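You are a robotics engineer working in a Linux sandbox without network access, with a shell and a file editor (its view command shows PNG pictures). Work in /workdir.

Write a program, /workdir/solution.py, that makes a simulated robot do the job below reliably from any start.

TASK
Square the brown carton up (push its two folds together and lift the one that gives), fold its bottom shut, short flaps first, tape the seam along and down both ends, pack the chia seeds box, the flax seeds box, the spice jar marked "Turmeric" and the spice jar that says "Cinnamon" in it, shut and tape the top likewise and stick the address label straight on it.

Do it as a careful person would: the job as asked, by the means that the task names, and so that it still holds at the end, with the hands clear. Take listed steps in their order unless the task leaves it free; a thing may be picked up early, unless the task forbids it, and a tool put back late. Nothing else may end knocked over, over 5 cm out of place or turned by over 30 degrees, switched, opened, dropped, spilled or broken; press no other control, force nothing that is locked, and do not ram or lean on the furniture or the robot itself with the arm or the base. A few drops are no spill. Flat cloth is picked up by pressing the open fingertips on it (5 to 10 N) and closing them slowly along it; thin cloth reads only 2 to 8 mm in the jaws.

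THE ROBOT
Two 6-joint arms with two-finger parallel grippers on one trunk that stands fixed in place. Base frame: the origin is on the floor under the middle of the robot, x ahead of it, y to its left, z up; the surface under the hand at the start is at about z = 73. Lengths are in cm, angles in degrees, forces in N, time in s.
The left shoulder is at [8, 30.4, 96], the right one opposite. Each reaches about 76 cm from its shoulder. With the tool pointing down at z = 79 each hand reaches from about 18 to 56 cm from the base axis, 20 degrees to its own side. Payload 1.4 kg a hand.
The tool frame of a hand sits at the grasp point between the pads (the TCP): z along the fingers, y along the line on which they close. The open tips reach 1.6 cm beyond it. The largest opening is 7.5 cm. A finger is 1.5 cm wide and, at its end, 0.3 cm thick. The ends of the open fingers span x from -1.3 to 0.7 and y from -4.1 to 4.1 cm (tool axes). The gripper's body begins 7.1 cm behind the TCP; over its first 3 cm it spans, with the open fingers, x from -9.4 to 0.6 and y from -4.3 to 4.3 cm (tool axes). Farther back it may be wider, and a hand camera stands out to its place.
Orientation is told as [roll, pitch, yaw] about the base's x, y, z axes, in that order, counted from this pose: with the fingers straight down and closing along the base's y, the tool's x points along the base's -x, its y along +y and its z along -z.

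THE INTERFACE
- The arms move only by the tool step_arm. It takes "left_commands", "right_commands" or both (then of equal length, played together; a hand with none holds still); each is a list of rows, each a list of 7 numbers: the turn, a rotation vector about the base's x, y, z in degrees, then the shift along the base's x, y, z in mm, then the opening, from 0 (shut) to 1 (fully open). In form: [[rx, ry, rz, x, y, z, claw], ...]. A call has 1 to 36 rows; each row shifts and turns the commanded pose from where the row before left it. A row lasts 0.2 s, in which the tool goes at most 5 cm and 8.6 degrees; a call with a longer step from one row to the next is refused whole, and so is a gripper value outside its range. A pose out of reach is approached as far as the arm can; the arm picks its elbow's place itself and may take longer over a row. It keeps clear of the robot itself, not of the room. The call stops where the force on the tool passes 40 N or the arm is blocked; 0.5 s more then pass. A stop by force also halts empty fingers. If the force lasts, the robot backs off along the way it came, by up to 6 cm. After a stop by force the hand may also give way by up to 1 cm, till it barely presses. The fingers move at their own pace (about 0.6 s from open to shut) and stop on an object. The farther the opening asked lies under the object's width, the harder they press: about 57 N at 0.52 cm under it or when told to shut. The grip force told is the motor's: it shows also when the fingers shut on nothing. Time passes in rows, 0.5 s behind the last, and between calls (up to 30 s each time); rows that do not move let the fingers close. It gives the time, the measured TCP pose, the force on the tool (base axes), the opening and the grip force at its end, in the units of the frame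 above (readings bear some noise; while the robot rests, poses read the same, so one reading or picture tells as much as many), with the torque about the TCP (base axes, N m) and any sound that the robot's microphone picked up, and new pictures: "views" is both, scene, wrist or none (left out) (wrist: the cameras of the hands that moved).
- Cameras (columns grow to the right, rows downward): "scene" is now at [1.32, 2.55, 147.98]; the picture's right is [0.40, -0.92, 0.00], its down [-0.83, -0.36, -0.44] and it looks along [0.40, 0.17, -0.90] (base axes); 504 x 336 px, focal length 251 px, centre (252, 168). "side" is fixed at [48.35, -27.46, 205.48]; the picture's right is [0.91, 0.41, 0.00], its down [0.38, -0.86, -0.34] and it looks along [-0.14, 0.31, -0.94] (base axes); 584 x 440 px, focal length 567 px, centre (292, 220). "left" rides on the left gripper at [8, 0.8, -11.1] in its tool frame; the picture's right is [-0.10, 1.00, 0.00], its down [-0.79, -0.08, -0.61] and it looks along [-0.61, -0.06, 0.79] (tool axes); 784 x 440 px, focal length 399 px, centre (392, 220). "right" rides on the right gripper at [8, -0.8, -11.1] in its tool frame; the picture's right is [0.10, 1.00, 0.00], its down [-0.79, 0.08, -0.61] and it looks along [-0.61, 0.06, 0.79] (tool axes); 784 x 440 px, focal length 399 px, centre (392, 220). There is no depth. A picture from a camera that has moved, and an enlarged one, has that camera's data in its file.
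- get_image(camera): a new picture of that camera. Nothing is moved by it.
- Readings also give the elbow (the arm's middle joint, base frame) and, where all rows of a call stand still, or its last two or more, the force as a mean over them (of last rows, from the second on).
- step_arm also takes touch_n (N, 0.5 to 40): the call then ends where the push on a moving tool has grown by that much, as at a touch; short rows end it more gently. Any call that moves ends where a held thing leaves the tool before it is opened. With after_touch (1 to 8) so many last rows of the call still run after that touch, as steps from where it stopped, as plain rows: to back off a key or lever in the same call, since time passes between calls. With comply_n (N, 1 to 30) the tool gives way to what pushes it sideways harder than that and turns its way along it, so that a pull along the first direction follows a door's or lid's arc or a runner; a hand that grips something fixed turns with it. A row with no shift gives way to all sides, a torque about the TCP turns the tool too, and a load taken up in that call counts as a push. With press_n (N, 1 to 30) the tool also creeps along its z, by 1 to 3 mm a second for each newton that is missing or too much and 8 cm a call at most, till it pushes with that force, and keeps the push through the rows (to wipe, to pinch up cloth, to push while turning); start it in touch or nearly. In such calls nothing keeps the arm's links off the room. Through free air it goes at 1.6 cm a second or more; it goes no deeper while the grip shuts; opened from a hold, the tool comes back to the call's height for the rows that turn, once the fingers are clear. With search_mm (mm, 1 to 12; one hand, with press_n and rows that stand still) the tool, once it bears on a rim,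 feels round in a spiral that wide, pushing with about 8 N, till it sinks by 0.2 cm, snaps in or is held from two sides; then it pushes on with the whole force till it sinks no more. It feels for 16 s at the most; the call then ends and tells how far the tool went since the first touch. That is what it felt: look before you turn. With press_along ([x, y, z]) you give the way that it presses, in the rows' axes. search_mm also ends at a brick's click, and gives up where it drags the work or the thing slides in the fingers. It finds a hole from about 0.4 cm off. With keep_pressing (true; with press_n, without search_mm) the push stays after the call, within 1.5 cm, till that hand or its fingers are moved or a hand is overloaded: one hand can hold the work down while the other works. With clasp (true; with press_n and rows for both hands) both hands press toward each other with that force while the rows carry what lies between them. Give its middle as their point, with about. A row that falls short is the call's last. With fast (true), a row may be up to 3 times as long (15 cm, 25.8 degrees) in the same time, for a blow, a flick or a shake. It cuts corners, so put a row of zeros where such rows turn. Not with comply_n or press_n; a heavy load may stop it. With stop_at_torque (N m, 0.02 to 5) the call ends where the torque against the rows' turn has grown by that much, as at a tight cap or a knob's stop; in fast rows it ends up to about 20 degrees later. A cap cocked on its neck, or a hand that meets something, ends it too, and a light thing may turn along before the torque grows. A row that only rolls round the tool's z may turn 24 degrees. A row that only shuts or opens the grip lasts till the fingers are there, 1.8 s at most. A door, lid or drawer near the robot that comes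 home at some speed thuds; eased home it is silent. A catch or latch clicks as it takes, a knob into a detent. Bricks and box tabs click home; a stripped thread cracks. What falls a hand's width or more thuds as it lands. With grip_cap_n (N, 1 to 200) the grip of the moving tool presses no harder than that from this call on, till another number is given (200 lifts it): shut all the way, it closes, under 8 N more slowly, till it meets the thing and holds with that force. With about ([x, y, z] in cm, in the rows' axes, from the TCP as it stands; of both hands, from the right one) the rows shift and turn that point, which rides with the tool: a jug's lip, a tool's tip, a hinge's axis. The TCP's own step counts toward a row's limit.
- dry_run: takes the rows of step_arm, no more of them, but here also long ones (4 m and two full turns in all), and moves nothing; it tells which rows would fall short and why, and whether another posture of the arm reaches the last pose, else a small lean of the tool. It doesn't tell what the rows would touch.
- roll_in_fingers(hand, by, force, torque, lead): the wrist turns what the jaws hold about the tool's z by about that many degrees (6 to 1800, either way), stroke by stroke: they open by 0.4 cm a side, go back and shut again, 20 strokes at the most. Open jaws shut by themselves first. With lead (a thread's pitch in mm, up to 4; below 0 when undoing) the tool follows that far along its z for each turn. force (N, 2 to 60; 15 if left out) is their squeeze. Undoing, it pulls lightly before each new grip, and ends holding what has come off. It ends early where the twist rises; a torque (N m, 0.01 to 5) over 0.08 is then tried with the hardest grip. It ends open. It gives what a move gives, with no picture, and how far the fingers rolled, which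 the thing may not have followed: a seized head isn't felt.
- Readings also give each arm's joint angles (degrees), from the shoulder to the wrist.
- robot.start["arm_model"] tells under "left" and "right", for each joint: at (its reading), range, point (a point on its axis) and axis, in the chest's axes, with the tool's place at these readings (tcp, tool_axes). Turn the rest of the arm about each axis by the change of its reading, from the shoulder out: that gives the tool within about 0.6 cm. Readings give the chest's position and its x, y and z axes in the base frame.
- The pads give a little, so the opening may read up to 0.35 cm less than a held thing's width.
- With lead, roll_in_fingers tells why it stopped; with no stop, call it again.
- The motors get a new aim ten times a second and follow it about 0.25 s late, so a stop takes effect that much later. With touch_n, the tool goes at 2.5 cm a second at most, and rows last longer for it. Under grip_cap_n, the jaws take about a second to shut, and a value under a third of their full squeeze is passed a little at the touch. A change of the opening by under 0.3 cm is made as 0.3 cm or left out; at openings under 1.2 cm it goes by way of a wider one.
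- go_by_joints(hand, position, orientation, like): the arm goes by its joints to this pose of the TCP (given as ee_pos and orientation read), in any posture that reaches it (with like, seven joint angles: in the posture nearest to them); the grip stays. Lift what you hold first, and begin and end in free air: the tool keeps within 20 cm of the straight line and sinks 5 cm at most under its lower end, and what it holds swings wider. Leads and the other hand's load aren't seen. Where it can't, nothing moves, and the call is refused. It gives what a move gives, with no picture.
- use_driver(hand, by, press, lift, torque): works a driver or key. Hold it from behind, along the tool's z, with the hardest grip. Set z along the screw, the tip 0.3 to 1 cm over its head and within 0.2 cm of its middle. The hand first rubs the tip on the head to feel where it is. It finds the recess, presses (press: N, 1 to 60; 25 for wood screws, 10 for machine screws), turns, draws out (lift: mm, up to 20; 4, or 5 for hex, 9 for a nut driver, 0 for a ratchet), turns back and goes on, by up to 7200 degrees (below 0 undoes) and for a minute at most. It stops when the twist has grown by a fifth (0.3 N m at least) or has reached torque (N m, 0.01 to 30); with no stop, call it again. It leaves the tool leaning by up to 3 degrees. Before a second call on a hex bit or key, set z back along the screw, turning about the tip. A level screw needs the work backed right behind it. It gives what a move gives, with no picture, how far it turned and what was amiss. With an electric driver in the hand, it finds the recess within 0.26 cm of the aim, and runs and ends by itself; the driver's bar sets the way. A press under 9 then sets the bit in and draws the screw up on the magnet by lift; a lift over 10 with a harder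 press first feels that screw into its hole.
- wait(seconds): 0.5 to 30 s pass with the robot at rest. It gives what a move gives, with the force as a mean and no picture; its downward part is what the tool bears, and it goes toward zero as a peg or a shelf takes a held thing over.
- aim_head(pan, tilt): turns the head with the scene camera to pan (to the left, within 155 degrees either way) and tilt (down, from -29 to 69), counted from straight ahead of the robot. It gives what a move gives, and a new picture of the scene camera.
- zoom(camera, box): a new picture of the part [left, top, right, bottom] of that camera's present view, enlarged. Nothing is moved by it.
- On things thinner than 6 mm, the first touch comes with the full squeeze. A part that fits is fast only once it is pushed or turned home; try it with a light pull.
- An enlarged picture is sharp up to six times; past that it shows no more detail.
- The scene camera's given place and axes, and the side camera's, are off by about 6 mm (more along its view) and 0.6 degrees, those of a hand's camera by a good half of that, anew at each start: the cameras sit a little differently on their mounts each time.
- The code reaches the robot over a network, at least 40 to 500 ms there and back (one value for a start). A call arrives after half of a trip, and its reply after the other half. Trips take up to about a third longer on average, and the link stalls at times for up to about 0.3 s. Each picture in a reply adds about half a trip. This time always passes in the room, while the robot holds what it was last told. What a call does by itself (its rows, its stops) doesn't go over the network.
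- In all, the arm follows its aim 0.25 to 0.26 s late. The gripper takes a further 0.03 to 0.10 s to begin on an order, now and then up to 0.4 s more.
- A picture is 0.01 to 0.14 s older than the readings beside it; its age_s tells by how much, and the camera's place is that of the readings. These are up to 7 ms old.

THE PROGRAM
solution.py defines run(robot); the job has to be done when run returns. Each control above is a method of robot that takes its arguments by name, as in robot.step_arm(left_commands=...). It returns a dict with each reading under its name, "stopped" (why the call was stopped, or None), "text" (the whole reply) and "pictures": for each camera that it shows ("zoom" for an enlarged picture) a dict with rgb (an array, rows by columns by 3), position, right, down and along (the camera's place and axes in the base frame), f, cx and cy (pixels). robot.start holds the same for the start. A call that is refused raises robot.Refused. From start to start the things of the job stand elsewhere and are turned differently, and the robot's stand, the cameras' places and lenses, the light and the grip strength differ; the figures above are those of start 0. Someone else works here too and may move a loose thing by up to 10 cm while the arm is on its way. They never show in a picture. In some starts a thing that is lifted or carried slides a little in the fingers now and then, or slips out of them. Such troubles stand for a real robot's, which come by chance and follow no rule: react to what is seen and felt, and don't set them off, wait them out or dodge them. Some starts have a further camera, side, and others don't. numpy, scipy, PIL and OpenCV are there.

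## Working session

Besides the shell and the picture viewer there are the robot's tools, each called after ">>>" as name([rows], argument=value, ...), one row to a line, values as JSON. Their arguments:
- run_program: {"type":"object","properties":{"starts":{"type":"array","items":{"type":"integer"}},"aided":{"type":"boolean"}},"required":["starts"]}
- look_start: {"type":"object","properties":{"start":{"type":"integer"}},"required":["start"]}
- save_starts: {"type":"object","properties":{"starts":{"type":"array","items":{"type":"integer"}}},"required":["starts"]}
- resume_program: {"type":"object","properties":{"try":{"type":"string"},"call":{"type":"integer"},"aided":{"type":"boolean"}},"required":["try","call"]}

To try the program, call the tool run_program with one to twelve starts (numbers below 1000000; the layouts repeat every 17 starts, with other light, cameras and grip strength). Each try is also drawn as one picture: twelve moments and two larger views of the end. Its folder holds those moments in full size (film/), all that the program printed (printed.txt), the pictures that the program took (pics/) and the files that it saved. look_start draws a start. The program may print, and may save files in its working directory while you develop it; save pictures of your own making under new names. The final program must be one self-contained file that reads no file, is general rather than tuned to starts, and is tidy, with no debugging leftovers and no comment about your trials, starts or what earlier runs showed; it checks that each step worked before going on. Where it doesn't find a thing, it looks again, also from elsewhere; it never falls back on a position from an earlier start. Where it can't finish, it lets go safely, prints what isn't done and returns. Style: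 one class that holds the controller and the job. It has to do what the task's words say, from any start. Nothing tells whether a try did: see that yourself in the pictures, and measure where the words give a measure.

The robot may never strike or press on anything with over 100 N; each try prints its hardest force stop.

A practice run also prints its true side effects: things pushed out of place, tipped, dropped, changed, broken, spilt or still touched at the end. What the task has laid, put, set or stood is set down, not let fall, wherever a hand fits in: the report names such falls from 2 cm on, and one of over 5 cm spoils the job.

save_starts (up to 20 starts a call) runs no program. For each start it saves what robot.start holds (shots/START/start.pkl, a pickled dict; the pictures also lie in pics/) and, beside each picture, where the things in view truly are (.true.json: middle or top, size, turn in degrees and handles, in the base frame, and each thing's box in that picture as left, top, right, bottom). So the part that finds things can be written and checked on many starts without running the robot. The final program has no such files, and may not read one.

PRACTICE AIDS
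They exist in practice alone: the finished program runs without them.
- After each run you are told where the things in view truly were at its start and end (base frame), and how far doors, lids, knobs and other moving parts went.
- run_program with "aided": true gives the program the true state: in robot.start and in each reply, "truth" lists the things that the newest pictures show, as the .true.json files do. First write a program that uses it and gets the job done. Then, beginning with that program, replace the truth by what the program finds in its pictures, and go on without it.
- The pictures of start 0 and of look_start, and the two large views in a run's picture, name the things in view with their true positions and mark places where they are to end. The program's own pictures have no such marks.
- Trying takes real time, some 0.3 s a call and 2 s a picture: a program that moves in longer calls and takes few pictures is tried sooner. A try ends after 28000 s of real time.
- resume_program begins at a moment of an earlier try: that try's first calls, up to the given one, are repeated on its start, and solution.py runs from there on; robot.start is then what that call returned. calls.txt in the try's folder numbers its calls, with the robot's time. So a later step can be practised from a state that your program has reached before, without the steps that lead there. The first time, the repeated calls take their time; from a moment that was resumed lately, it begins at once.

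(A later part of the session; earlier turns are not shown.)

View /workdir/view/a.png

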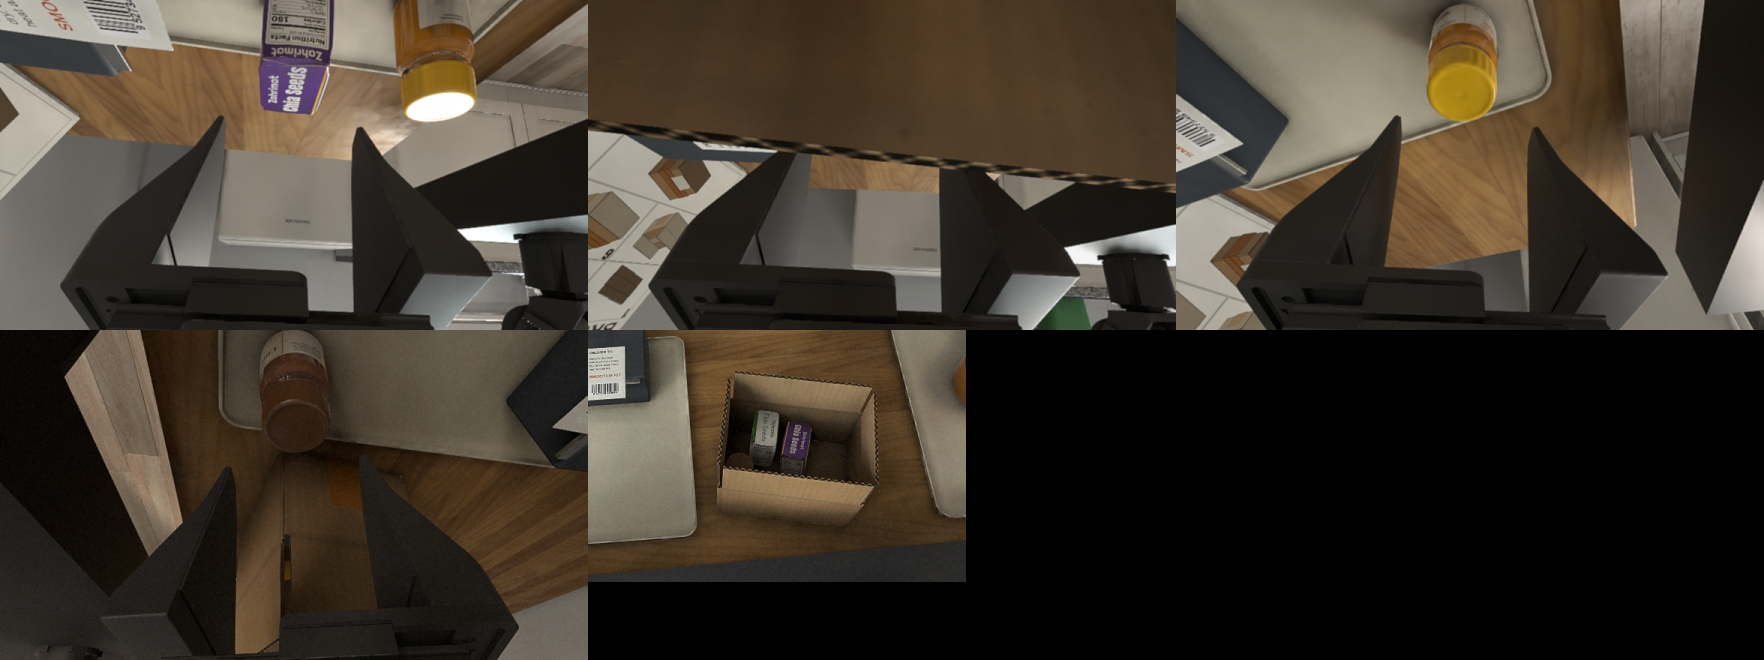

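View /workdir/runs/063_start5/film.png

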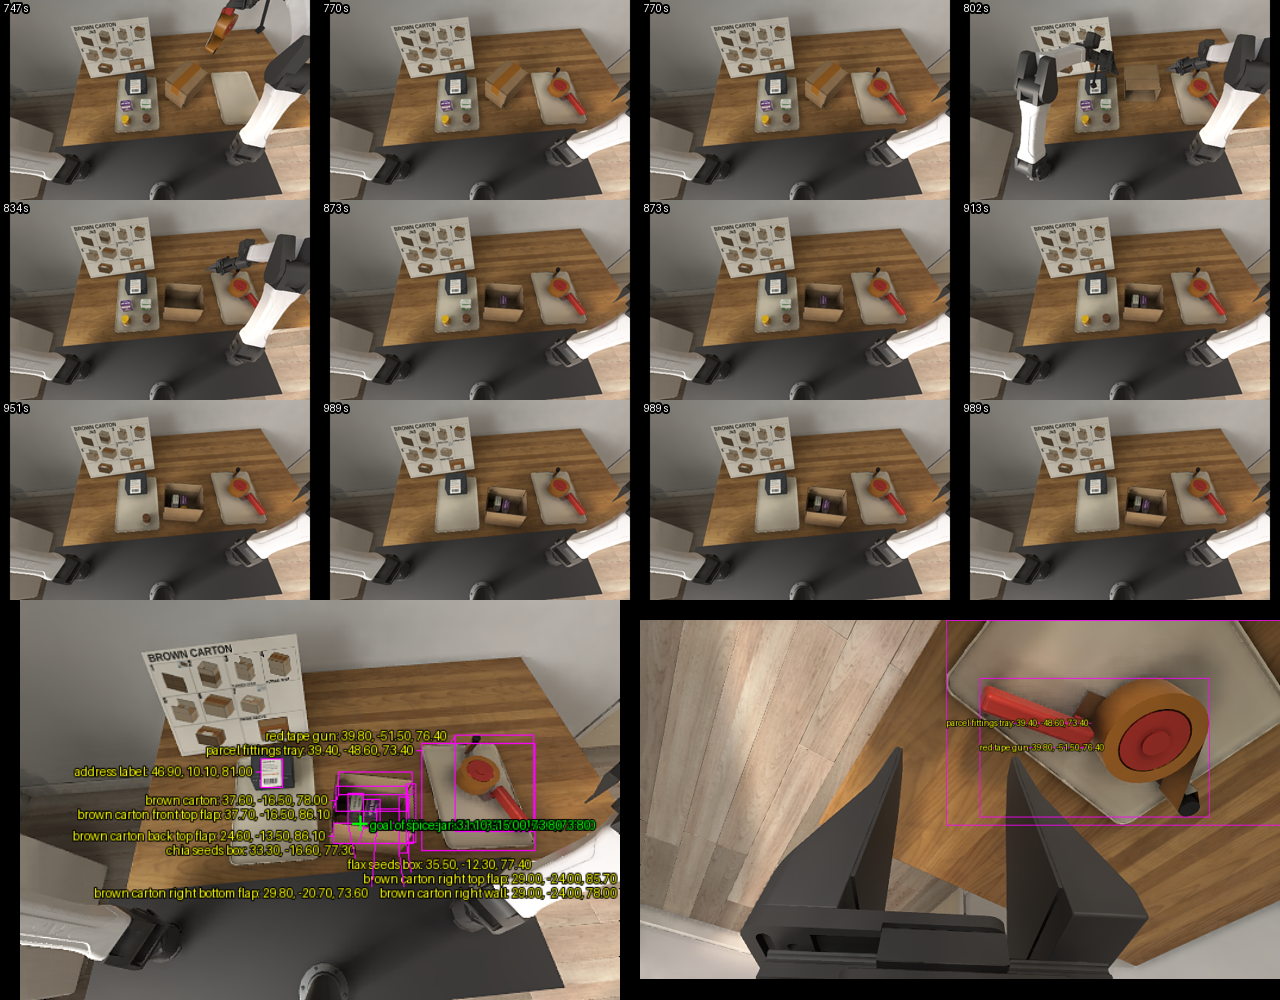

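```bash
cd /workdir && ls -la src dev tools | head -100 && wc -l src/*.py && cat src/k_pack.py
```

```text
dev:
total 56
drwxr-xr-x  2 agent agent 4096 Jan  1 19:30 .
drwxr-xr-x 12 agent agent 4096 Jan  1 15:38 ..
-rw-r--r--  1 agent agent  424 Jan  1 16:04 cap.py
-rw-r--r--  1 agent agent  594 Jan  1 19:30 m1.py
-rw-r--r--  1 agent agent  397 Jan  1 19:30 mockmore.py
-rw-r--r--  1 agent agent  440 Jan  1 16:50 t1.py
-rw-r--r--  1 agent agent  208 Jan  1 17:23 t2.py
-rw-r--r--  1 agent agent  483 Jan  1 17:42 t3.py
-rw-r--r--  1 agent agent  676 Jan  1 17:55 t4.py
-rw-r--r--  1 agent agent 2818 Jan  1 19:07 t5.py
-rw-r--r--  1 agent agent  665 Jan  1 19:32 t6.py
-rw-r--r--  1 agent agent 1932 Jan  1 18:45 t7.py
-rw-r--r--  1 agent agent 4728 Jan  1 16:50 wrap.py

src:
total 132
drwxr-xr-x  2 agent agent  4096 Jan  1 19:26 .
drwxr-xr-x 12 agent agent  4096 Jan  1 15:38 ..
-rw-r--r--  1 agent agent 10835 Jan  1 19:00 a_geometry.py
-rw-r--r--  1 agent agent  7251 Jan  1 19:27 b_models.py
-rw-r--r--  1 agent agent 11039 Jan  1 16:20 b_vision.py
-rw-r--r--  1 agent agent 15090 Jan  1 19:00 c_control.py
-rw-r--r--  1 agent agent  3368 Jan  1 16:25 d_capture.py
-rw-r--r--  1 agent agent  6273 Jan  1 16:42 e_calibrate.py
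-rw-r--r--  1 agent agent  8821 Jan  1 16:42 f_survey.py
-rw-r--r--  1 agent agent 10868 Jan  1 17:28 g_open.py
-rw-r--r--  1 agent agent 10592 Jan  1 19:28 h_carry.py
-rw-r--r--  1 agent agent  4673 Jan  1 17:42 i_fold.py
-rw-r--r--  1 agent agent  4070 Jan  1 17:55 j_gun.py
-rw-r--r--  1 agent agent  5890 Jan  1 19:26 j_tape.py
-rw-r--r--  1 agent agent  6305 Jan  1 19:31 k_pack.py

tools:
total 64
drwxr-xr-x  2 agent agent 4096 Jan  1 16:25 .
drwxr-xr-x 12 agent agent 4096 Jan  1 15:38 ..
-rw-r--r--  1 agent agent  715 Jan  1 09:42 c3.py
-rw-r--r--  1 agent agent 3992 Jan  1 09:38 cal1.py
-rw-r--r--  1 agent agent 3150 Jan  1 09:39 cal2.py
-rw-r--r--  1 agent agent 3431 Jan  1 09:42 cal3.py
-rw-r--r--  1 agent agent  909 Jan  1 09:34 g1.py
-rw-r--r--  1 agent agent  934 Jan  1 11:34 gs.py
-rw-r--r--  1 agent agent  765 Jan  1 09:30 kin0.py
-rw-r--r--  1 agent agent 1735 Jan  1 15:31 mock.py
-rw-r--r--  1 agent agent 1660 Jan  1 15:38 mock2.py
-rw-r--r--  1 agent agent 3060 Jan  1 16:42 mock3.py
-rw-r--r--  1 agent agent  768 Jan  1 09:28 mont.py
-rw-r--r--  1 agent agent 1254 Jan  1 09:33 ortho.py
-rw-r--r--  1 agent agent  531 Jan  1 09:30 t1.py
-rw-r--r--  1 agent agent  609 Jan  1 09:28 tab.py
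   262 src/a_geometry.py
   158 src/b_models.py
   200 src/b_vision.py
   271 src/c_control.py
    51 src/d_capture.py
    95 src/e_calibrate.py
   151 src/f_survey.py
   173 src/g_open.py
   165 src/h_carry.py
    71 src/i_fold.py
    76 src/j_gun.py
    94 src/j_tape.py
    96 src/k_pack.py
  1863 total

    # ------------------------------------------------------------ packing

    def hand_picture(self, hand):
        """A picture from a hand's camera that knows where it was truly taken and what hides things in it."""
        picture = self.call('get_image', camera=hand)['pictures'][hand]
        frame = self.hand_pose(hand)
        centres, radii = hand_balls(self.width(hand))
        eye = frame @ self.mount_error[hand] @ np.linalg.inv(self.read_pose(hand)) @ camera_pose(picture)
        return dict(seen_from(picture, eye), balls=(apply(frame, centres[:30]), radii[:30] + .25))

    def check_thing(self, name, hand):
        """Looks at a thing from a hand that is close to it. Returns how far it is from where it was thought to be."""
        picture = self.hand_picture(hand)
        picture['solids'] = [solid for other in THINGS if other != name for solid in self.solids[other]]
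        known = self.things[name]
        values, quality = fit_model([picture], THINGS[name][2], known, (.6, .6, 4)[:len(known)], (.4, .2, .1, .05))
        self.note('check', values - known, quality)
        return np.r_[(values - known)[:2], 0]

    def goods_plan(self, hand, name, lean, offset, lowered, obstacles, cost):
        """How a hand takes one of the goods with a grip and lowers it through one of some rows of poses."""
        jar = name in JARS
        x, y, yaw = np.r_[self.things[name], 0][:3]
        fingers = -sin(lean) * X - cos(lean) * Z
        grip = tool(fingers, X, offset * X + (GOODS_HEIGHT - 1) * Z + .9 * fingers)
        frames = standing(x, y, yaw + np.arange(0, 360, 15 if jar else 180), TRAY_FLOOR)
        takes = shift(np.outer([7, 4.4, 0], Z)) @ (frames @ grip)[:, None]
        taking = self.rate(hand, takes, self.obstacles([name]), opening=6.2, other=())
        self.load[hand] = goods_load(jar, grip)
        lowering = self.rate(hand, lowered @ grip, obstacles, opening=4.8, other=())
        self.load[hand] = None
        first = np.argmax(taking - abs(self.solve(hand, takes[:, -1])[0][:, 5]) / 500)
        last = np.argmax(lowering - cost)
        return {'rating': min(taking[first], lowering[last]), 'hand': hand, 'grip': grip, 'take': takes[first],
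                'lowered': lowered[last], 'cost': abs(lean - 15) / 200 + offset / 10 + cost[last]}

    def packing_plans(self, name):
        """Ways to stand one of the goods in its place in the carton. Over the flaps it may be tilted for more reach."""
        jar = name in JARS
        heading, inset, tilt = grid([-90, -80, -102, -115] if jar else [-90], [0, .3], [0, 15, 28, 40])
        along, across = PLACES[name]
        places = carton_top(self.carton) @ standing(along - np.sign(along) * inset, across, heading, -HEIGHT)
        lifts, shares = np.array([HEIGHT + FLAP + 1.2, 13, 9, 5, 2.5, 0]), np.array([1, .85, .65, .45, .28, .12])
        obstacles = self.obstacles(['table', name] + [('lower', wall) for wall in range(4)])
        plans = []
        for hand, side in SIDE.items():
            axis = np.cross(unit((places[0, :3, 3] - (6, 30 * side, 0)) * (1, 1, 0)), Z)
            lowered = (shift(np.outer(lifts, Z) + places[:, None, :3, 3]) @ turn(axis, np.outer(tilt, shares), 6.5 * Z)
                       @ pose(places[:, None, :3, :3]))
            plans += [self.goods_plan(hand, name, lean, offset, lowered, obstacles, tilt / 500 + inset / 2)
                      for lean, offset in zip(*grid(np.arange(0, 41, 5), [0] if jar else [1, 1.6]))]
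        return plans

    def nearing_plans(self, name):
        """Ways to stand one of the goods on a free spot of its tray from which the left hand can pack it."""
        x, y = apply(self.solids['trays'][0][0], np.column_stack(grid(np.arange(-8, 8.1, 1), np.arange(-13, 13.1, 1), [0]))).T[:2]
        room = np.min([box_distance(np.column_stack([x, y, 0 * x + TABLE + 4]), solid)
                       for other in THINGS if other != name for solid in self.solids[other]], 0)
        radius, heading = np.hypot(x - 6, y - 30), np.degrees(np.arctan2(y - 30, x - 6))
        spots = np.argsort(abs(radius - 38) + 9 * np.maximum(6 - room, 0))[:12]
        index, twist = grid(spots, np.arange(0, 360, 15) if name in JARS else [0, 180, 15, 195, -15, 165])
        lowered = shift(np.outer([8, 2.5, 0], Z)) @ standing(x[index], y[index], heading[index] + twist, TRAY_FLOOR)[:, None]
        return [self.goods_plan(hand, name, lean, 0, lowered, self.obstacles(['table', 'trays', name]), abs(radius[index] - 38) / 50)
                for hand in SIDE for lean in range(-45, 46, 15)]

    def pack(self, name):
        """Takes one of the goods from the tray and stands it in the carton."""
        for attempt in range(2):
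            plans = self.packing_plans(name)
            direct = attempt or max(plan['rating'] for plan in plans) > .05
            plans = plans if direct else self.nearing_plans(name)
            plan = plans[self.best('pack the ' + name, *np.array([(plan['rating'], plan['cost']) for plan in plans]).T)]
            self.note(name, direct, plan['hand'], plan['rating'], plan['grip'][:3, 2])
            self.carry_goods(name, plan['hand'], plan['grip'], plan['take'], plan['lowered'])
            if direct:
                return

    def carry_goods(self, name, hand, grip, take, lowered):
        jar, way = name in JARS, lowered @ grip
        self.park(OTHER[hand])
        self.travel(hand, take[1], 6.2, hold=2)
        take = shift(self.check_thing(name, hand)) @ take
        self.move(hand, take[2], step=1, hold=2)
        self.grip(hand, 0, hold=7, grip_cap_n=20 if jar else 10)
        self.note('width', self.width(hand), self.fingertip(hand) - apply(take[2], TIP * Z))
        self.load[hand], self.solids[name] = goods_load(jar, grip), []
        self.move(hand, take[0], step=1.2, hold=0)
        self.travel(hand, way[0], hold=1)
        self.move(hand, *way[1:-1], step=1.2, hold=2)
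        self.move(hand, shift(-.3 * Z) @ way[-1], step=.6, hold=2)
        self.note('down', self.fingertip(hand) - apply(way[-1], TIP * Z))
        self.load[hand], self.solids[name] = None, [goods_solid(jar, lowered[-1])]
        self.things[name] = np.r_[lowered[-1, :2, 3], yaw_of(lowered[-1])]
        self.move(hand, way[-1], opening=4.8, hold=3)
        self.move(hand, *way[-2::-1][:4], hold=0)
```

```bash
cd /workdir && cat src/a_geometry.py src/b_models.py
```

```text
"""Squares up a flat carton, tapes its bottom, packs it, tapes its top and labels it.

Lengths are in cm, angles in degrees and forces in N. Poses are 4 x 4 matrices in the base frame.
"""
import copy
import itertools
import math

import cv2
import numpy as np
from scipy.optimize import least_squares
from scipy.spatial.transform import Rotation

X, Y, Z = np.eye(3)
SIDE = {'left': 1, 'right': -1}
OTHER = {'left': 'right', 'right': 'left'}
TABLE = 73.0

# ---------------------------------------------------------------- the arms

LOWER = np.array([-148., -88, 2, -88, 2, -118])
UPPER = np.array([173., 118, 175, 88, 178, 118])
STIFFNESS = np.array([80., 80, 80, 10, 10, 10]) * 100 * math.pi / 180  # N cm per degree
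DOWN = np.diag([-1., 1, -1])
FULL_OPENING = 7.5
TIP = 1.6  # from the TCP to the fingers' ends

# Balls that fill a finger (x, z, radius; the tip first) and the rest of a hand (x, y, z, radius).
FINGER_BALLS = np.array([
    (-.55, 1.45, .15), (.45, 1.45, .15), (-1.6, .3, .3), (.3, .3, .35), (-2.6, -.9, .45), (.1, -.9, .5),
    (-3.7, -2.1, .6), (-.2, -2.3, .8), (-4.9, -3.4, .8), (-.7, -4.2, 1.3), (-6.6, -5.1, 1.), (-.8, -5.8, 1.4),
    (-8.4, -6.2, 1.1), (-3.4, -4.8, 1.4), (-5.3, -5.7, 1.4)])
HAND_BALLS = np.array(
    [(x, y, -7.4, 1.3) for x in (-8.1, -5.6, -3.2, -.7) for y in (-3, 0, 3)]
    + [(-4.4, 0, -11, 3.), (-4.4, 0, -14, 3.), (-8, 0, -10, 1.6)]
    + [(x, 0, -12.3, .6) for x in (0, 2, 4, 6)] + [(8.6, 0, -12, 1.9)])
# The radii of the balls along an arm from wrist to shoulder, and how much more room the controller keeps between arms.
LINK_RADII = np.array([3.6, 4, 4.2, 4.2, 4.2, 4.2, 4.4, 4.8, 5.5, 4.6, 4.6, 4.8, 6.5])
LINK_MARGINS = np.array([0, 1, 1.2, 1.2, 1, 1.5, 2.8, 2.4, 2, .5, 0, 0, 0])


class Trouble(Exception):
    """A step did not work out."""


def unit(v):
    v = np.asarray(v, float)
    return v / np.linalg.norm(v, axis=-1, keepdims=True)


def sin(angle):
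    return np.sin(np.radians(angle))


def cos(angle):
    return np.cos(np.radians(angle))


def wrap(angle, period=360):
    return (angle + period / 2) % period - period / 2


def pose(rotation=np.eye(3), position=(0, 0, 0)):
    rotation, position = np.asarray(rotation, float), np.asarray(position, float)
    result = np.zeros(np.broadcast_shapes(rotation.shape[:-2], position.shape[:-1]) + (4, 4))
    result[..., :3, :3], result[..., :3, 3], result[..., 3, 3] = rotation, position, 1
    return result


def shift(offset):
    return pose(position=offset)


def spin(vector):
    """The rotation matrices of rotation vectors."""
    vector = np.asarray(vector, float)
    return Rotation.from_rotvec(vector.reshape(-1, 3), degrees=True).as_matrix().reshape(vector.shape + (3,))


def turn(axis, angle, about=(0, 0, 0)):
    rotation = spin(np.multiply.outer(angle, axis))
    return pose(rotation, about - rotation @ np.asarray(about, float))


def standing(x, y, yaw, z=TABLE):
    return shift(np.stack(np.broadcast_arrays(x, y, z), -1)) @ turn(Z, yaw)


def yaw_of(frame):
    return np.degrees(np.arctan2(frame[..., 1, 0], frame[..., 0, 0]))


def apply(frame, points):
    """Points (n, 3) or one point, taken from a frame (or many) to its parent."""
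    points = np.asarray(points, float)
    if points.ndim == 1:
        return frame[..., :3, :3] @ points + frame[..., :3, 3]
    return points @ np.swapaxes(frame[..., :3, :3], -1, -2) + frame[..., None, :3, 3]


def between(first, second):
    """The rotation vectors that turn the first poses into the second."""
    change = second[..., :3, :3] @ np.swapaxes(first[..., :3, :3], -1, -2)
    return Rotation.from_matrix(change.reshape(-1, 3, 3)).as_rotvec(degrees=True).reshape(change.shape[:-1])


def tool(along, camera_side, tip):
    """The pose of a hand whose fingers point along a direction and end at a point."""
    z = unit(along)
    y = unit(np.cross(z, camera_side))
    return pose(np.stack(np.broadcast_arrays(np.cross(y, z), y, z), -1), tip - TIP * z)


def pushing(frame, force, at=TIP * Z, torque=0):
    """A waypoint at which a hand exerts a force at a point of its own."""
    return frame, np.r_[force, np.cross(frame[:3, :3] @ at, force) + torque]


def grid(*ranges):
    """All combinations of the values, as one array for each range."""
    return [values.ravel() for values in np.meshgrid(*ranges, indexing='ij')]


def forward(hand, angles):
    """The tool's pose, and a point on each joint's axis and the axis itself."""
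    side = SIDE[hand]
    q1, q2, q3, q4, q5, q6 = np.moveaxis(np.asarray(angles, float), -1, 0)[..., None]
    out = cos(q1) * X - side * sin(q1) * Y
    across = np.cross(Z, out)

    def pitched(angle):
        return cos(angle) * out + sin(angle) * Z

    base = np.array([6, 30 * side, 96]) + 0 * out
    shoulder = base + 2 * out
    elbow = shoulder + 26.4 * pitched(90 - q2)
    wrist = elbow + 24.5 * pitched(90 - q2 - q3) + 6 * pitched(180 - q2 - q3)
    link, up = pitched(90 - q2 - q3 - q4), pitched(180 - q2 - q3 - q4)
    swivel = wrist + 7.4 * link
    z = sin(q5) * link - side * cos(q5) * across
    x = -cos(q6) * up + side * sin(q6) * np.cross(z, up)
    frame = pose(np.stack([x, np.cross(z, x), z], -1), swivel + 16.63 * z + 4.4 * x)
    points = np.stack([base, shoulder, elbow, wrist, swivel, swivel], -2)
    axes = np.stack([-side * Z + 0 * out, across, across, across, side * up, -side * z], -2)
    return frame, points, axes


def inverse(hand, frame):
    """Joint angles for tool poses, and by how many cm the arm could still stretch."""
    side = SIDE[hand]
    x, z = frame[..., :3, 0], frame[..., :3, 2]
    swivel = frame[..., :3, 3] - 16.63 * z - 4.4 * x - (6, 30 * side, 96)
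    out = unit(swivel * (1, 1, 0))
    across = np.cross(Z, out)
    sideways = (z * across).sum(-1)
    link = unit(z - across * sideways[..., None] + 1e-9 * out)
    wrist = swivel - 7.4 * link
    radius, height = (wrist * out).sum(-1) - 2, wrist[..., 2]
    span, forearm = np.hypot(radius, height), math.hypot(24.5, 6)
    upper = np.arctan2(height, radius) + np.arccos(np.clip((26.4**2 + span**2 - forearm**2) / (52.8 * span), -1, 1))
    lower = np.arctan2(height - 26.4 * np.sin(upper), radius - 26.4 * np.cos(upper)) - math.atan2(6, 24.5)
    under = np.cross(across, link)
    angles = np.degrees(np.stack([
        -side * np.arctan2(out[..., 1], out[..., 0]), math.pi / 2 - upper, upper - lower,
        lower - np.arctan2(link[..., 2], (link * out).sum(-1)),
        math.pi / 2 + side * np.arcsin(np.clip(sideways, -1, 1)),
        -side * np.arctan2((x * np.cross(z, under)).sum(-1), (x * under).sum(-1))], -1))
    angles[..., 3] = wrap(angles[..., 3])
    return angles, 26.4 + forearm - span


def joint_torques(hand, angles, wrench):
    """The joints' torques (N cm) for a force and a torque about the TCP."""
    frame, points, axes = forward(hand, angles)
    lever = frame[..., None, :3, 3] - points
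    return (axes * (np.cross(lever, wrench[..., None, :3]) + wrench[..., None, 3:])).sum(-1)


def own_weight(hand, angles):
    """The torques (N m) of the arm's weight on its joints."""
    frame, points, axes = forward(hand, angles)
    centres = np.stack([points[..., 1:3, :].mean(-2), points[..., 2:4, :].mean(-2), points[..., 3:5, :].mean(-2),
                        apply(frame, (-3.5, 0, -10))], -2)
    borne = np.array([[0, 0, 0, 0], [1, 1, 1, 1], [0, 1, 1, 1], [0, 0, 1, 1], [0, 0, 0, 1], [0, 0, 0, 1]])
    lever = (borne * (.144, .096, .07, .085))[..., None] * (centres[..., None, :, :] - points[..., None, :])
    return (axes * np.cross(lever.sum(-2), -Z)).sum(-1)


def hand_balls(opening, load=np.zeros((0, 4))):
    """Centres, in the tool's frame, and radii of balls that fill a hand and its load, the fingertips first."""
    balls = np.vstack([[(x, side * r, z, r) for x, z, r in FINGER_BALLS for side in (1, -1)], HAND_BALLS, load])
    sides = np.r_[[.5, -.5] * len(FINGER_BALLS), np.zeros(len(HAND_BALLS) + len(load))]
    return balls[:, :3] + np.multiply.outer(opening, np.outer(sides, Y)), balls[:, 3]


def arm_balls(hand, angles, opening, load):
    """Centres and radii of balls that fill an arm: fingertips first, then hand, load and links."""
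    frame, points, axes = forward(hand, angles)
    local, sizes = hand_balls(opening, load)
    shoulder, elbow, wrist, swivel = (points[..., k, :] for k in (1, 2, 3, 4))
    crook = elbow + unit(np.cross(wrist - elbow, axes[..., 1, :]) + .245 * (wrist - elbow)) * 5
    links = [swivel, swivel + 5 * SIDE[hand] * axes[..., 4, :]]
    links += [wrist + (crook - wrist) * t for t in (0, .2, .4, .6, .8, 1)]
    links += [elbow + (shoulder - elbow) * t for t in (0, .25, .5, .75, 1)]
    return np.concatenate([apply(frame, local), np.stack(links, -2)], -2), np.r_[sizes, LINK_RADII]


def widened(radii):
    return np.r_[radii[:-len(LINK_RADII)], LINK_RADII + LINK_MARGINS]


def box(frame, low, high):
    """A box as (pose of its centre, half sizes)."""
    low, high = np.asarray(low, float), np.asarray(high, float)
    return frame @ shift((low + high) / 2), abs(high - low) / 2


def box_distance(points, solid):
    """How far points lie from a box; a moving box has a pose for each row of points."""
    frame, half = solid
    beyond = abs((points - frame[..., None, :3, 3]) @ frame[..., :3, :3]) - half
    return np.linalg.norm(np.maximum(beyond, 0), axis=-1) + np.minimum(beyond.max(-1), 0)


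def corners(solid):
    return apply(solid[0], np.array(list(itertools.product((-1, 1), repeat=3))) * solid[1])


# ---------------------------------------------------------------- pictures

def project(picture, points):
    """Column and row at which points show, counted from the first pixel's centre."""
    offset = np.asarray(points, float) - picture['position']
    depth = offset @ picture['along']
    return np.stack([picture['cx'] - .5 + picture['f'] * (offset @ picture['right']) / depth,
                     picture['cy'] - .5 + picture['f'] * (offset @ picture['down']) / depth], -1)


def rays(picture, pixels):
    pixels = (np.asarray(pixels, float) + .5 - (picture['cx'], picture['cy'])) / picture['f']
    return picture['along'] + pixels[..., :1] * picture['right'] + pixels[..., 1:] * picture['down']


def on_level(picture, pixels, height):
    """The points at a height that show at these pixels."""
    ray = rays(picture, pixels)
    return picture['position'] + ray * ((height - picture['position'][2]) / ray[..., 2])[..., None]


def camera_pose(picture):
    return pose(np.stack([picture['right'], picture['down'], picture['along']], -1), picture['position'])


def seen_from(picture, frame):
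    return dict(picture, right=frame[:3, 0], down=frame[:3, 1], along=frame[:3, 2], position=frame[:3, 3])


def sample(image, pixels):
    pixels = pixels.astype(np.float32)
    return cv2.remap(image, pixels[..., 0], pixels[..., 1], cv2.INTER_LINEAR)


# ---------------------------------------------------------------- the carton

# Inner measures of the carton; its frame has x along the long walls and z along the tube.
LENGTH, WIDTH, HEIGHT, BOARD, FLAP = 18., 13., 9.6, .35, 6.5
NEAR, RIGHT, FAR, LEFT = range(4)


def wall_frames(carton):
    """A frame in the middle of each wall's inner face, with x along the wall and y pointing inwards."""
    lean = WIDTH * np.array([cos(carton['skew']), sin(carton['skew']), 0])
    first, second = np.array([(-LENGTH / 2, -WIDTH / 2, 0), (LENGTH / 2, -WIDTH / 2, 0)])
    middles = (first + second) / 2, second + lean / 2, (first + second) / 2 + lean, first + lean / 2
    headings = 0, carton['skew'], 180, carton['skew'] + 180
    return [carton['frame'] @ shift(middle) @ turn(Z, heading) for middle, heading in zip(middles, headings)]


def flap_frame(carton, wall, angle, end=1):
    """A frame in the middle of a flap's crease, with z along the flap and y off its inner face."""
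    crease = HEIGHT / 2 - BOARD * (wall % 2)
    return wall_frames(carton)[wall] @ turn(Y, 90 - 90 * end) @ shift(crease * Z) @ turn(X, -np.asarray(angle))


def carton_panels(carton):
    panels = {}
    for wall, frame in enumerate(wall_frames(carton)):
        half, crease = (WIDTH if wall % 2 else LENGTH) / 2, HEIGHT / 2 - BOARD * (wall % 2)
        panels['wall', wall] = box(frame, (-half, -BOARD, -crease), (half, 0, crease))
        for name, end in (('upper', 1), ('lower', -1)):
            panels[name, wall] = box(flap_frame(carton, wall, carton[name][wall], end),
                                     (.2 - half, -BOARD, 0), (half - .2, 0, FLAP))
    return panels


def carton_top(carton):
    """A frame in the middle of the shut upper flaps' outer face, with x along their seam."""
    return carton['frame'] @ shift((WIDTH / 2 * cos(carton['skew']), WIDTH / 2 * (sin(carton['skew']) - 1), HEIGHT / 2 + BOARD))


def moving_panels(cartons):
    """The panels of a carton that passes through several states, each with one pose for each state."""
    states = [carton_panels(carton) for carton in cartons]
    return {name: (np.array([state[name][0] for state in states]), half) for name, (_, half) in states[0].items()}


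def lying_carton(x, y, yaw, skew):
    """The carton on its front wall, whose middle is at x, y."""
    frame = standing(x, y, yaw, TABLE + BOARD + WIDTH / 2) @ turn(X, 90)
    return {'frame': frame, 'skew': skew, 'upper': np.zeros(4), 'lower': np.zeros(4)}


def outline(solids):
    """Boxes as a model to fit: their edges and themselves."""
    solids = list(solids)
    return np.concatenate([box_edges(solid) for solid in solids]), solids


def drum(frame, radius, low, high):
    """A cylinder round a frame's z as a model to fit."""
    edges = np.concatenate([ring_edges(frame, z * Z, radius) for z in (low, high)])
    half = .97 * radius * np.array([cos(22.5), sin(22.5)])
    return edges, [box(frame @ turn(Z, angle), (*-half, low), (*half, high)) for angle in (0, 45, 90, 135)]


def joined(*models):
    return np.concatenate([edges for edges, _ in models]), [solid for _, solids in models for solid in solids]



# ---------------------------------------------------------------- the other things

TRAY_SIZE, TRAY_FLOOR = (24., 35.), TABLE + .5
PACKET_SIZE, JAR_RADIUS, GOODS_HEIGHT = (5.6, 3.6), 2.15, 7.4
LABEL_SIZE, LABEL_LEVEL = (9., 5.8), TRAY_FLOOR + 7.5
# The tape gun lies on its side, with x towards its nose; it tapes with its -y ahead.
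GUN_LEVEL, GUN_WEIGHT, TAPING_LEAN = TRAY_FLOOR + 2.9, 4.5, 20
ROLL, ROLLER, ROLLER_RADIUS = np.array([3.7, .7, 0]), np.array([14.2, -5.22, 0]), 1.05


def slab(frame, size, height):
    return box(frame, (-size[0] / 2, -size[1] / 2, 0), (size[0] / 2, size[1] / 2, height))


def tray_model(values):
    return outline([slab(standing(*values), TRAY_SIZE, .9)])


def packet_model(values):
    return outline([slab(standing(*values, TRAY_FLOOR), np.subtract(PACKET_SIZE, .2), GOODS_HEIGHT - .1)])


def jar_model(values):
    frame = standing(*values[:2], 0, TRAY_FLOOR)
    return joined(drum(frame, JAR_RADIUS, .1, 4.6), drum(frame, 1.95, 5.5, 7.3))


def goods_solid(jar, frame):
    return slab(frame, (4.1, 4.1) if jar else PACKET_SIZE, GOODS_HEIGHT)


def goods_load(jar, grip):
    """What a hand has to know of a jar or packet that it holds."""
    if jar:
        balls = np.array([(0, 0, z, JAR_RADIUS) for z in (.8, 3, 5.2)])
    else:
        balls = np.array([(2.1 * x, 1.1 * y, z, .8) for x in (1, -1) for y in (1, -1) for z in (.5, 3.7, 6.8)])
    frame = np.linalg.inv(grip)
    return {'frame': frame, 'weight': 1., 'centre': apply(frame, 3.5 * Z),
            'balls': np.column_stack([apply(frame, balls[:, :3]), balls[:, 3]])}


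def feeder_model(values):
    """The label, whose free end points along x, and the feeder under it."""
    frame = standing(*values, LABEL_LEVEL)
    return outline([slab(frame, LABEL_SIZE, .02), box(frame, (-9.75, -6, -7.5), (2.05, 6, 0))])


def gun_model(frame):
    return joined(drum(frame @ shift(ROLL), 5.42, -2.43, 2.43), drum(frame @ shift(ROLL), 3.85, -2.45, 2.45),
                  drum(frame @ shift(ROLLER), 1., -2.68, 2.68), outline([box(frame, (-15.25, -3, -1.4), (-2.4, -1, 1.4))]))


def gun_solids(frame):
    return [box(frame, (-1.7, -4.8, -2.9), (9.2, 6.2, 2.9)), box(frame, (-15.3, -3, -1.4), (-1.7, -1, 1.4)),
            box(frame, (8, -6.3, -2.9), (15.3, 0, 2.9))]


def gun_grip(camera_side, lean, place):
    """A hand's pose in the gun's frame as it holds the handle, with its camera towards the nose (1) or away (-1)."""
    along = np.multiply.outer(sin(lean), X) - np.multiply.outer(cos(lean), Z)
    return tool(along, camera_side * X, np.multiply.outer(place, X) + (0, -2, -.2) + TIP * along)


def gun_load(grip):
    """What a hand has to know of the gun that it holds: its pose, weight, centre and balls that fill it."""
    balls = np.array([(*ROLL + 2.9 * np.array([cos(a), sin(a), 0]), 3.1) for a in range(0, 360, 60)]
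                     + [(x, -2, 0, 1.6) for x in (-14, -11, -8, -5, -2)]
                     + [(x, y, z, 1.2) for x, y in (ROLLER[:2], (11.5, -4), (14, -2.5), (11.5, -1)) for z in (-1.7, 1.7)])
    frame = np.linalg.inv(grip)
    return {'frame': frame, 'weight': GUN_WEIGHT, 'centre': apply(frame, X),
            'balls': np.column_stack([apply(frame, balls[:, :3]), balls[:, 3]])}


def lying_gun_model(values):
    return gun_model(standing(*values, GUN_LEVEL))


# For each thing: the level of its top, the top's tones against the tray's, its model and the turns to try.
THINGS = {
    'label': (LABEL_LEVEL, (.2, .12, -.02), feeder_model, range(0, 360, 15)),
    'chia seeds box': (TRAY_FLOOR + GOODS_HEIGHT, (-.3, .3, -.33), packet_model, range(0, 180, 15)),
    'flax seeds box': (TRAY_FLOOR + GOODS_HEIGHT, (.2, .13, .01), packet_model, range(0, 180, 15)),
    'turmeric jar': (TRAY_FLOOR + 7.3, (-.32, -1.4, .55), jar_model, [0]),
    'cinnamon jar': (TRAY_FLOOR + 7.3, (-.8, -.52, -.03), jar_model, [0])}
# Where each of the goods is to stand in the carton, along and across it.
PLACES = {'chia seeds box': (2.8, 2.5), 'flax seeds box': (-2.8, 2.5), 'turmeric jar': (2.8, -3.3), 'cinnamon jar': (-2.8, -3.3)}
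JARS = 'turmeric jar', 'cinnamon jar'
```

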